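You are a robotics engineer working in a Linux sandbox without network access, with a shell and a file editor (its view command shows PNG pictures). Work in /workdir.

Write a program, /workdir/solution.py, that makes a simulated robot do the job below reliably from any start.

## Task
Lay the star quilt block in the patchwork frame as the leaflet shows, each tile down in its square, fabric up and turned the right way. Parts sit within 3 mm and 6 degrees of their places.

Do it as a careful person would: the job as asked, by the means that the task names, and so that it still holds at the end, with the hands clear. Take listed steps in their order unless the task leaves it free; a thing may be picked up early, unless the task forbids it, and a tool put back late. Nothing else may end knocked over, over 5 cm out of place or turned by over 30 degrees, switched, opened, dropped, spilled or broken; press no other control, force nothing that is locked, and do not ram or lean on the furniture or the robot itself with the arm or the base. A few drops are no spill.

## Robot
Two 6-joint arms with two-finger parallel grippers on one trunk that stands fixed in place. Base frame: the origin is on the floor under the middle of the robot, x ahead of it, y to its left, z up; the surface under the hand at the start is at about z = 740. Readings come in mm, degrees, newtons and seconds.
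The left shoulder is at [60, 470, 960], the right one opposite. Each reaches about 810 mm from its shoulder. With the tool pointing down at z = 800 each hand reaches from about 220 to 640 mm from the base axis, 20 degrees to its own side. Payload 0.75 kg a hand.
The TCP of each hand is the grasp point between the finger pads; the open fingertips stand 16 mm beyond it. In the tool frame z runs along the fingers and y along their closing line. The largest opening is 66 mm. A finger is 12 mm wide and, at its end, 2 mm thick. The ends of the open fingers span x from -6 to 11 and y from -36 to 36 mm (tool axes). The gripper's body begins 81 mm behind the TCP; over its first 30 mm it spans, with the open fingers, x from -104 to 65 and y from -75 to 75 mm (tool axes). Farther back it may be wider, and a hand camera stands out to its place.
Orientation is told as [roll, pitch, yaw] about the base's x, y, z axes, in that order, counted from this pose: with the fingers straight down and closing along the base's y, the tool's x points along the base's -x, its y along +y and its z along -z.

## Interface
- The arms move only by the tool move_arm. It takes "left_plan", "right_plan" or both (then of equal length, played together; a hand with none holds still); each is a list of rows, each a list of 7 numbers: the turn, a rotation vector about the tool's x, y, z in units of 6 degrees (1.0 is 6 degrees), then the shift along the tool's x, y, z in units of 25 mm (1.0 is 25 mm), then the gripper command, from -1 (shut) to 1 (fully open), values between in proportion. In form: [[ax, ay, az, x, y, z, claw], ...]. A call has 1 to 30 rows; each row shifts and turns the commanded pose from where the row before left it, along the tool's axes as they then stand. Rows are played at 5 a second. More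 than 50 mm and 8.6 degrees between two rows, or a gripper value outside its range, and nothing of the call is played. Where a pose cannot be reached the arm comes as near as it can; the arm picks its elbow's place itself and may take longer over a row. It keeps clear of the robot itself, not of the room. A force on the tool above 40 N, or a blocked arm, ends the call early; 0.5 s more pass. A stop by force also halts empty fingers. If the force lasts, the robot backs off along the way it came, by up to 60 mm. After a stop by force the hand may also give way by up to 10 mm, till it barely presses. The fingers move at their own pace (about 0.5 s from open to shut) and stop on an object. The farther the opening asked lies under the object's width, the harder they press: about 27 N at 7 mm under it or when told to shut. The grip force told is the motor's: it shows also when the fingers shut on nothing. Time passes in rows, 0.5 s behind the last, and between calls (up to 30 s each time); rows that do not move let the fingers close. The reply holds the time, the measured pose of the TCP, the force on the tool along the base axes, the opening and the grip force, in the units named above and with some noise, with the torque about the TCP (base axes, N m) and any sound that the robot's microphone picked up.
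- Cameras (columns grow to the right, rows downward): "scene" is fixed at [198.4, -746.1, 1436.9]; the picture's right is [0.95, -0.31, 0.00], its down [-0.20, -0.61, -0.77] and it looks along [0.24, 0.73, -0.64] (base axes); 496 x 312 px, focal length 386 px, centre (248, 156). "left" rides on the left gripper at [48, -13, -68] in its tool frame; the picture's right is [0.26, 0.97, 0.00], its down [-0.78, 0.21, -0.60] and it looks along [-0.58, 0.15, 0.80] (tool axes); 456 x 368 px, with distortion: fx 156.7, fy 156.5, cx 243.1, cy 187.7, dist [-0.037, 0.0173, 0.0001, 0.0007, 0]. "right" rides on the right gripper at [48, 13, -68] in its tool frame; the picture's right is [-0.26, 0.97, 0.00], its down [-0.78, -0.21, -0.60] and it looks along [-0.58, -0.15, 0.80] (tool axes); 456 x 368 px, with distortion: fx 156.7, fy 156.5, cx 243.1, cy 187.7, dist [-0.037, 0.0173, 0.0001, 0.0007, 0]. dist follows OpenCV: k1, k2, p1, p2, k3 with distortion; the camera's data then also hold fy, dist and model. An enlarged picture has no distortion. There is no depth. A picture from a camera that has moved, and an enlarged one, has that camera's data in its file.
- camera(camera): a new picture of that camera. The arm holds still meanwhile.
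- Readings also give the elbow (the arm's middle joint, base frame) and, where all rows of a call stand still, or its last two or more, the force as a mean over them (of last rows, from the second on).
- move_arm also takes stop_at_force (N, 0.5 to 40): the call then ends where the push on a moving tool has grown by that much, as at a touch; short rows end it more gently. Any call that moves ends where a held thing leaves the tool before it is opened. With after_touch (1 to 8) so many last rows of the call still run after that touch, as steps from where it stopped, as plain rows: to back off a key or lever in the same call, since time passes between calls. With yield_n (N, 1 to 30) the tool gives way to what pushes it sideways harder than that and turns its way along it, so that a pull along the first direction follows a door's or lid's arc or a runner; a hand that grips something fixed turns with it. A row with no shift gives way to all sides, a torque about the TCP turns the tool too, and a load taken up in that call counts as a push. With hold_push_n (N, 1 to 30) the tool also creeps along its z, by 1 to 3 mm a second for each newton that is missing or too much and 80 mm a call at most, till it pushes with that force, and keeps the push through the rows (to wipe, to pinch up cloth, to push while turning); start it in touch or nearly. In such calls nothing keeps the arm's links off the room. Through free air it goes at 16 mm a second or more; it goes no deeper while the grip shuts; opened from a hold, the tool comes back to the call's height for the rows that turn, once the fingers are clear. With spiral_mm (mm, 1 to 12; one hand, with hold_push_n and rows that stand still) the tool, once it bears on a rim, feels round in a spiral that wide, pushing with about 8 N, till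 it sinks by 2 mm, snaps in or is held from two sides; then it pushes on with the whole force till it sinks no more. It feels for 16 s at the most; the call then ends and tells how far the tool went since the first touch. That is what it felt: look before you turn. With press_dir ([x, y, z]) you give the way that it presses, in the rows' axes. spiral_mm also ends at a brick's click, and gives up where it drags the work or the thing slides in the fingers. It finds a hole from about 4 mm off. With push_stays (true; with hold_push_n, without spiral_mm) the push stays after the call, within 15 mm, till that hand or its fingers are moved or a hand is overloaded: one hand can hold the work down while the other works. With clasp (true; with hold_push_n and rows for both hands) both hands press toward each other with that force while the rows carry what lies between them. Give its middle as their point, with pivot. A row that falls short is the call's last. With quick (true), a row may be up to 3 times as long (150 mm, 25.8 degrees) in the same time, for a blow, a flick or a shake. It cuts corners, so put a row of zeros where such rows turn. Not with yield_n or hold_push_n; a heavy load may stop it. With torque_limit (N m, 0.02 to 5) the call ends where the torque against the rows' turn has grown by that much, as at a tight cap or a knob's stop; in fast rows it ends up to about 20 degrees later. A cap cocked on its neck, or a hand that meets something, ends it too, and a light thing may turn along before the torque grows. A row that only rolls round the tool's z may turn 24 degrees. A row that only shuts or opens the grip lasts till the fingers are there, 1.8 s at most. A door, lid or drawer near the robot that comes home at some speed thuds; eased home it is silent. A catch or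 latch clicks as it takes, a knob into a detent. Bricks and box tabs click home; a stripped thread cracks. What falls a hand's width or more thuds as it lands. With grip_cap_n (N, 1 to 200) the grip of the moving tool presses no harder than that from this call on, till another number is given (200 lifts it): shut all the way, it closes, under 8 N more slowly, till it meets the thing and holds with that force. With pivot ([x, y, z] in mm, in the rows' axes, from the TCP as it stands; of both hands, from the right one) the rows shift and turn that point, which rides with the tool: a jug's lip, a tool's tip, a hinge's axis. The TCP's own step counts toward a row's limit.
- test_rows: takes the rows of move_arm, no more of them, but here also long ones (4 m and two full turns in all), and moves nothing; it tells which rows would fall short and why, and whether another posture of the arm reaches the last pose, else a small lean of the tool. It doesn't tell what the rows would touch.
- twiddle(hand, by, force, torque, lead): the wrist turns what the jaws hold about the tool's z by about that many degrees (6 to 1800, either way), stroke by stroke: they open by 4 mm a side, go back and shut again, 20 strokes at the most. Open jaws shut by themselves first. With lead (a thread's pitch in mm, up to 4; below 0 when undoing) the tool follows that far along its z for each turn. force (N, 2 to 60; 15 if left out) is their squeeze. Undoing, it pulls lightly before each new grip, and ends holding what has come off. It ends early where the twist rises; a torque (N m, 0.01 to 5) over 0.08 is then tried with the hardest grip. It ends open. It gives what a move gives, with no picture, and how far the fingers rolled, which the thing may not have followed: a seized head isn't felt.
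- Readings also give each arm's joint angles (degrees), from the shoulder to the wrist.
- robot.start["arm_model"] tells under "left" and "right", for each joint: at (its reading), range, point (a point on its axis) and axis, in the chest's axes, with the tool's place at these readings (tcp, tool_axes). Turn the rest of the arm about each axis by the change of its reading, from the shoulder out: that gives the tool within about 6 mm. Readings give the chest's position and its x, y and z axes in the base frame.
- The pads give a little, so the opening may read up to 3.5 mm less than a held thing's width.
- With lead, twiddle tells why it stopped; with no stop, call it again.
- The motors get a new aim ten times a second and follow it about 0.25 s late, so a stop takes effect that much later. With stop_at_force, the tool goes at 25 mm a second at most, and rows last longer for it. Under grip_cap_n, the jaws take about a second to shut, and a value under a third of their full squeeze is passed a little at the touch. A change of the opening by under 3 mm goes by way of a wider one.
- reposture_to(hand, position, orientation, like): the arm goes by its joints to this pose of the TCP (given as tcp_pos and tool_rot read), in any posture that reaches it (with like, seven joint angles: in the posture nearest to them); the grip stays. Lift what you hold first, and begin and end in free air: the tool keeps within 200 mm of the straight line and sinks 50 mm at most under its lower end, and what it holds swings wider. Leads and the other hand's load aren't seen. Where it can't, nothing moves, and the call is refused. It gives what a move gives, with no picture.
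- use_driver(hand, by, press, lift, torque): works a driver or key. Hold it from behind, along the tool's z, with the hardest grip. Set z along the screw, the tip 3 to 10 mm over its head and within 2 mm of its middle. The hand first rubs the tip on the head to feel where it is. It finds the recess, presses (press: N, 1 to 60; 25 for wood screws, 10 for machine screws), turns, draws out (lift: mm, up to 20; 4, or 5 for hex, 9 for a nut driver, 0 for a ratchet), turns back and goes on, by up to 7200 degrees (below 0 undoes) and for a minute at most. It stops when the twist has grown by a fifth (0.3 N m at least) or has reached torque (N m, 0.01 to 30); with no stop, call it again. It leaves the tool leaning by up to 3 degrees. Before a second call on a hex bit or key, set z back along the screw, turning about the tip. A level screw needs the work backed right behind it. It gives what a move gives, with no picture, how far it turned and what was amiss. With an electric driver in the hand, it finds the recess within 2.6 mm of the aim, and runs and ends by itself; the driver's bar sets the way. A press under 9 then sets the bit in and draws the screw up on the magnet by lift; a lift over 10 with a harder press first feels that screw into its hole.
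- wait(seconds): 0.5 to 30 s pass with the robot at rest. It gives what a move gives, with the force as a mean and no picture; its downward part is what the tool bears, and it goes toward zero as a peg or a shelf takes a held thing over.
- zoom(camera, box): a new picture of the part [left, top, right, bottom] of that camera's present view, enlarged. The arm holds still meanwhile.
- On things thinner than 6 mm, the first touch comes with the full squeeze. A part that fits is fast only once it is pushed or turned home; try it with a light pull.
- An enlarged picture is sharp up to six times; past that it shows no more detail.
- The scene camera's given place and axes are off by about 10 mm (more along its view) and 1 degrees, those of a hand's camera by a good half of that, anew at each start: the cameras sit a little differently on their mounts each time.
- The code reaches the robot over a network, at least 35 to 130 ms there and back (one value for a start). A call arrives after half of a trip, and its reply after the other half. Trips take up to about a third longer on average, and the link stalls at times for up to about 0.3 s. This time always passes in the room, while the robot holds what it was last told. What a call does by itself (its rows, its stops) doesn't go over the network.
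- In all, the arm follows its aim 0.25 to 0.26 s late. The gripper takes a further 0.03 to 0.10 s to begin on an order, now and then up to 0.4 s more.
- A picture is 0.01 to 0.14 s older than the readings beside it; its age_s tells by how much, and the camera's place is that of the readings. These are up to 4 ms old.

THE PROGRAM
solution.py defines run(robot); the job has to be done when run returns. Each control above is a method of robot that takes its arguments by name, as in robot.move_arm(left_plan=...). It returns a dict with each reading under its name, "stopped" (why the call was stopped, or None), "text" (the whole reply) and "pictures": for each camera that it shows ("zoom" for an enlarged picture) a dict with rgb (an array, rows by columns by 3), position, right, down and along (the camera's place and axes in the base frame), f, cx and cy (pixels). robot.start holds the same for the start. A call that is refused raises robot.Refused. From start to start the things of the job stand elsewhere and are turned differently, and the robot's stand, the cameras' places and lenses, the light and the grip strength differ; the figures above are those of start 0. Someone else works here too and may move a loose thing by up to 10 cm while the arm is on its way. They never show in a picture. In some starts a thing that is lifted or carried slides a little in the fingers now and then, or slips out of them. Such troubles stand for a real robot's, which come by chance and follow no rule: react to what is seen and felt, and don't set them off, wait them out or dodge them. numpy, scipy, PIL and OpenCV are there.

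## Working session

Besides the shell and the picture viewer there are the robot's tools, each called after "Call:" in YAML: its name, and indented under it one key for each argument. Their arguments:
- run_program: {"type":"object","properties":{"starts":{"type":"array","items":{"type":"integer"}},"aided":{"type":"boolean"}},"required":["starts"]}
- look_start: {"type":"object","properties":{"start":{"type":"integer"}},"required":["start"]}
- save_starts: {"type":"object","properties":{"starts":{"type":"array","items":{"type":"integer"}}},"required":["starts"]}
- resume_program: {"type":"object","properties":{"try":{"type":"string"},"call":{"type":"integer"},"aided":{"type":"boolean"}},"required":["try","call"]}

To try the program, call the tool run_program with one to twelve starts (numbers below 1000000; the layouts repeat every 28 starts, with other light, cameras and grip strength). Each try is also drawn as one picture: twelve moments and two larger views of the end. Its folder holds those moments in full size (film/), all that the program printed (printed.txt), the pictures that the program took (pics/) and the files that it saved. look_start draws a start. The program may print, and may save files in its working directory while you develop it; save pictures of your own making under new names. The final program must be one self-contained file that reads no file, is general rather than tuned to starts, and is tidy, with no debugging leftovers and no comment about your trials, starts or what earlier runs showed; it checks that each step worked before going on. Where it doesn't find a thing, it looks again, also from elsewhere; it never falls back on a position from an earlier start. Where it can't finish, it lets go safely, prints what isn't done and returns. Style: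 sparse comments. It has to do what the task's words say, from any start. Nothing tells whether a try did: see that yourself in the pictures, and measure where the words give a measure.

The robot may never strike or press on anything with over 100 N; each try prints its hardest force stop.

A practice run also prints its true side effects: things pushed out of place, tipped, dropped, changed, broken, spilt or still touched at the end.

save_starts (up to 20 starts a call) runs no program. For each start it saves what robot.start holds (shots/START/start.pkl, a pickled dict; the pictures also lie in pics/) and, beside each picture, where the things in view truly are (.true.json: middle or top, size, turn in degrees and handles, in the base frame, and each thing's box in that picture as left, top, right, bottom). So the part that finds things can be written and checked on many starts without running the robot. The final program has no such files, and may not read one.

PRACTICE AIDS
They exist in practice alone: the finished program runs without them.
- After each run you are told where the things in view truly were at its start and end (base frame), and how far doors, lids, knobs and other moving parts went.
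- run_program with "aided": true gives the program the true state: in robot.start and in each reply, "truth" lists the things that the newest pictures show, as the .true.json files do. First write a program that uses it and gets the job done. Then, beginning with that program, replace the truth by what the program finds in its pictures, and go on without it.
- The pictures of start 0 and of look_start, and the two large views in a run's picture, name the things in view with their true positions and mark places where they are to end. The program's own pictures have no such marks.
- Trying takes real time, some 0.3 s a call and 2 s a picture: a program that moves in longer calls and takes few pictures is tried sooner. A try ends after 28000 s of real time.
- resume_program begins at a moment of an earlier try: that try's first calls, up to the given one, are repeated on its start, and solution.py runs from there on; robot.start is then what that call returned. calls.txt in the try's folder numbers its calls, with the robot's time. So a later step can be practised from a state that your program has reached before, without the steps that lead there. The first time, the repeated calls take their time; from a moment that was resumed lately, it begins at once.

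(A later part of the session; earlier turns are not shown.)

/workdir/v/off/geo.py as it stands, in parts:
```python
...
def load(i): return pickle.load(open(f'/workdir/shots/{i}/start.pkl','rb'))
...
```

View /workdir/v/k3.png

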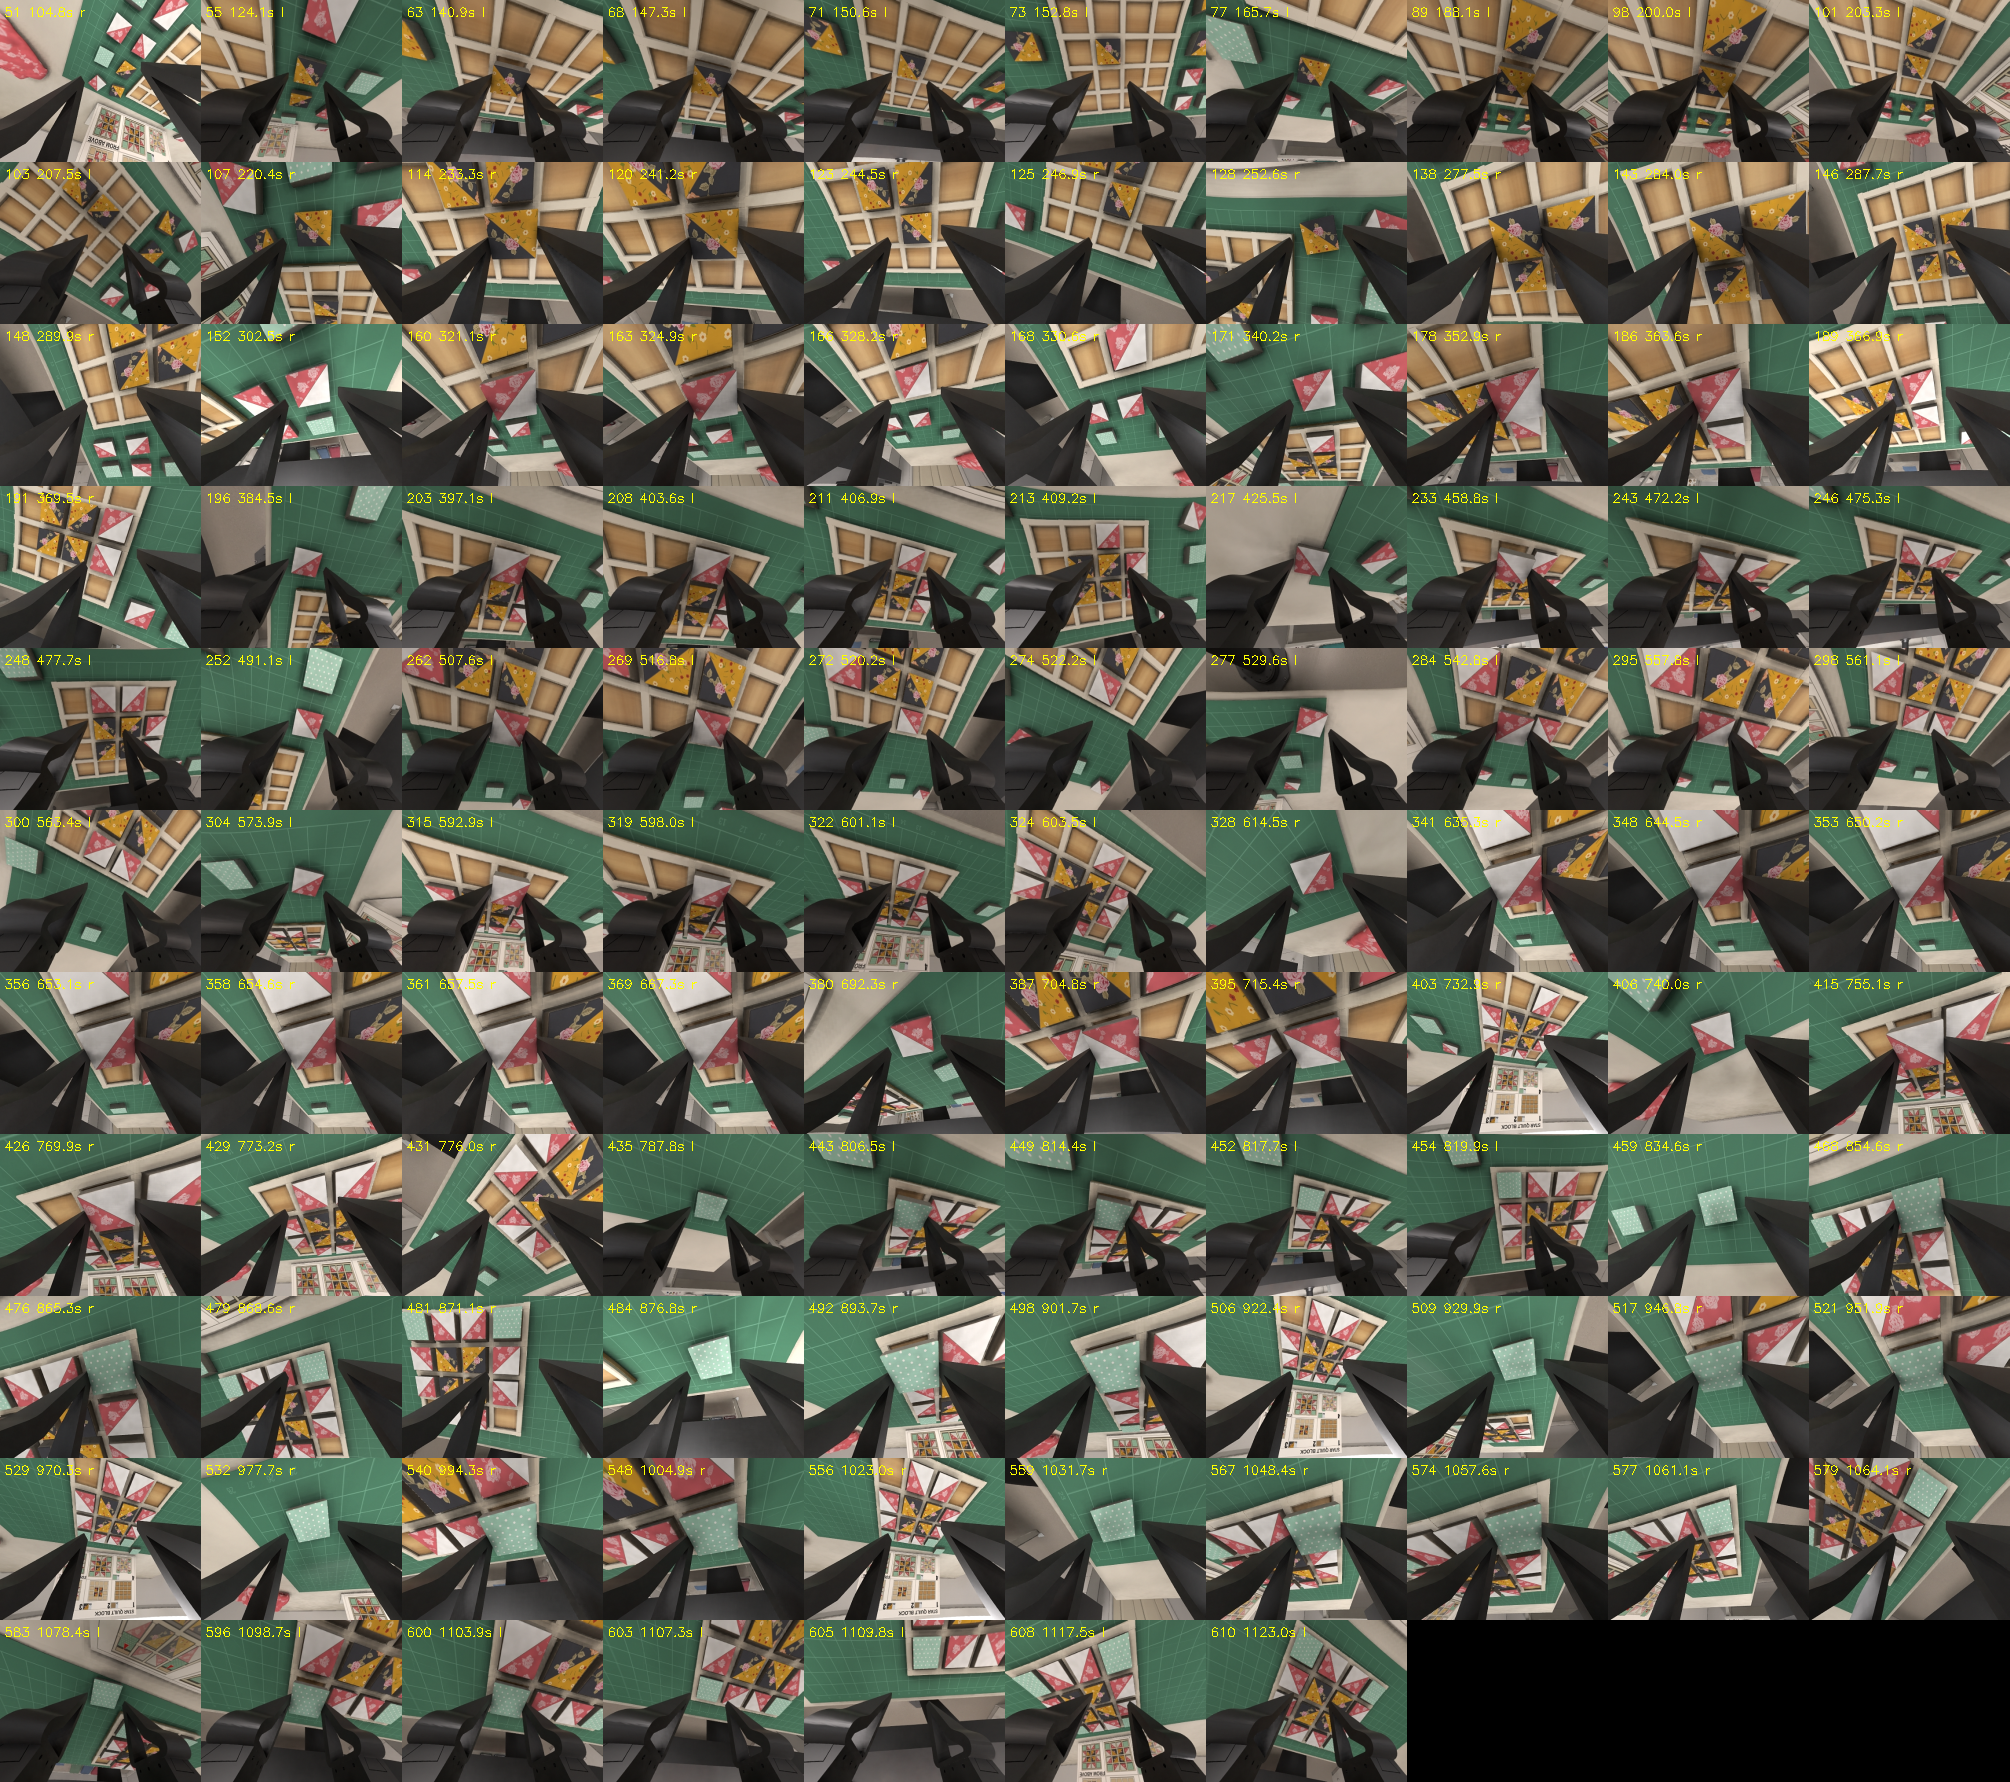

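```bash
cd /workdir; grep -B2 -A2 "frame not" runs/023_start132/say.txt runs/023_start134/say.txt runs/024_start75/say.txt -h | cut -c1-120; python3 - <<'EOF'
import pickle,glob,numpy as np
for r in sorted(glob.glob('runs/02[346]_*')):
    L=pickle.load(open(r+'/log.pkl','rb'));tag=None;S=[]
    for e in L:
        if e[0]=='look': tag=e[1]
        if e[0]=='frame' and tag=='lay': S.append(e[3:5])
    S=np.array(S);print(r[5:],'count min %d p10 %d'%(S[:,0].min(),np.percentile(S[:,0],10)),'share min %.2f p10 %.2f'%(S[:,1].min(),np.percentile(S[:,1],10)))
EOF
```

```text
  lay 0 tip 0 [ -0.3   0.9  -0.7  -0.1  -1.3 -21.1]
  lay 1 tip 0 [-0.2  0.1  0.   0.1  0.3  0.3]
frame not seen 14 0.9
frame not seen 10 0.6
  seat 15 [-0.  -0.5 -0.   0.5  0.5 -0.5] up -0.3 0.95 2 turn 0.0
pick left 2 [408.8 267.2] 0.0 0.0 0.0 [ 0.1  0.2  0.2  0.3 -0.5 -0.5] w 46.8 True
--
  lay 1 tip 0 [ 0.2  0.1 -0.6 -0.2 -1.  -0.1]
  lay 2 tip 0 [ 0.  -0.2  0.4  1.   1.6  1.1]
frame not seen 18 0.5
frame not seen 19 0.5
put back
pick right 1 [ 362.  -242.1] 0.0 0.0 0.0 [ 0.3 -0.   0.1  0.4 -1.5 -0.5] w 46.8 True
--
pick right 2 [ 391.8 -303.2] 180.0 0.0 0.0 [ 0.2  0.1 -0.  -0.6 -0.   0.3] w 46.9 True
  lay 0 tip 0 [  0.3   0.2   0.3  -0.9  -0.2 -22. ]
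frame not seen 16 1.0
frame not seen 10 0.9
put back
pick right 2 [ 391.5 -303.4] 0.0 0.0 0.0 [-0.  -0.2 -0.  -0.4  0.3 -0.6] w 46.8 True
--
  lay 0 tip 0 [  0.6  -0.1   0.3   0.2   0.3 -17.4]
  lay 1 tip 0 [-0.2  0.1 -0.1 -0.7 -0.1 -1. ]
frame not seen 19 0.9
  seat 15 [ 0.4  0.7  0.   0.1 -0.3 -0. ] up 0.4 0.96 2 turn 0.0
pick left 2 [651.1 162.4] 180.0 27.0 0.0 [ 0.1 -0.1  0.1 -1.5 -0.2  0.6] w 46.8 True
023_start115 count min 49 p10 84 share min 0.69 p10 0.76
023_start117 count min 32 p10 90 share min 0.78 p10 0.82
023_start118 count min 54 p10 70 share min 0.61 p10 0.68
023_start122 count min 74 p10 83 share min 0.79 p10 0.84
023_start123 count min 26 p10 60 share min 0.63 p10 0.77
023_start124 count min 30 p10 66 share min 0.61 p10 0.75
023_start125 count min 51 p10 78 share min 0.67 p10 0.76
023_start127 count min 59 p10 108 share min 0.68 p10 0.80
023_start128 count min 56 p10 71 share min 0.72 p10 0.83
023_start130 count min 76 p10 84 share min 0.72 p10 0.79
023_start132 count min 28 p10 56 share min 0.67 p10 0.72
023_start134 count min 18 p10 31 share min 0.51 p10 0.70
024_start139 count min 54 p10 87 share min 0.74 p10 0.79
024_start141 count min 28 p10 81 share min 0.77 p10 0.83
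024_start148 count min 30 p10 64 share min 0.79 p10 0.82
024_start149 count min 67 p10 75 share min 0.69 p10 0.80
024_start161 count min 53 p10 64 share min 0.61 p10 0.72
024_start163 count min 79 p10 94 share min 0.72 p10 0.80
024_start75 count min 10 p10 36 share min 0.70 p10 0.77
024_start80 count min 29 p10 65 share min 0.72 p10 0.75
026_start185 count min 58 p10 78 share min 0.74 p10 0.76
026_start191 count min 33 p10 91 share min 0.73 p10 0.80
```

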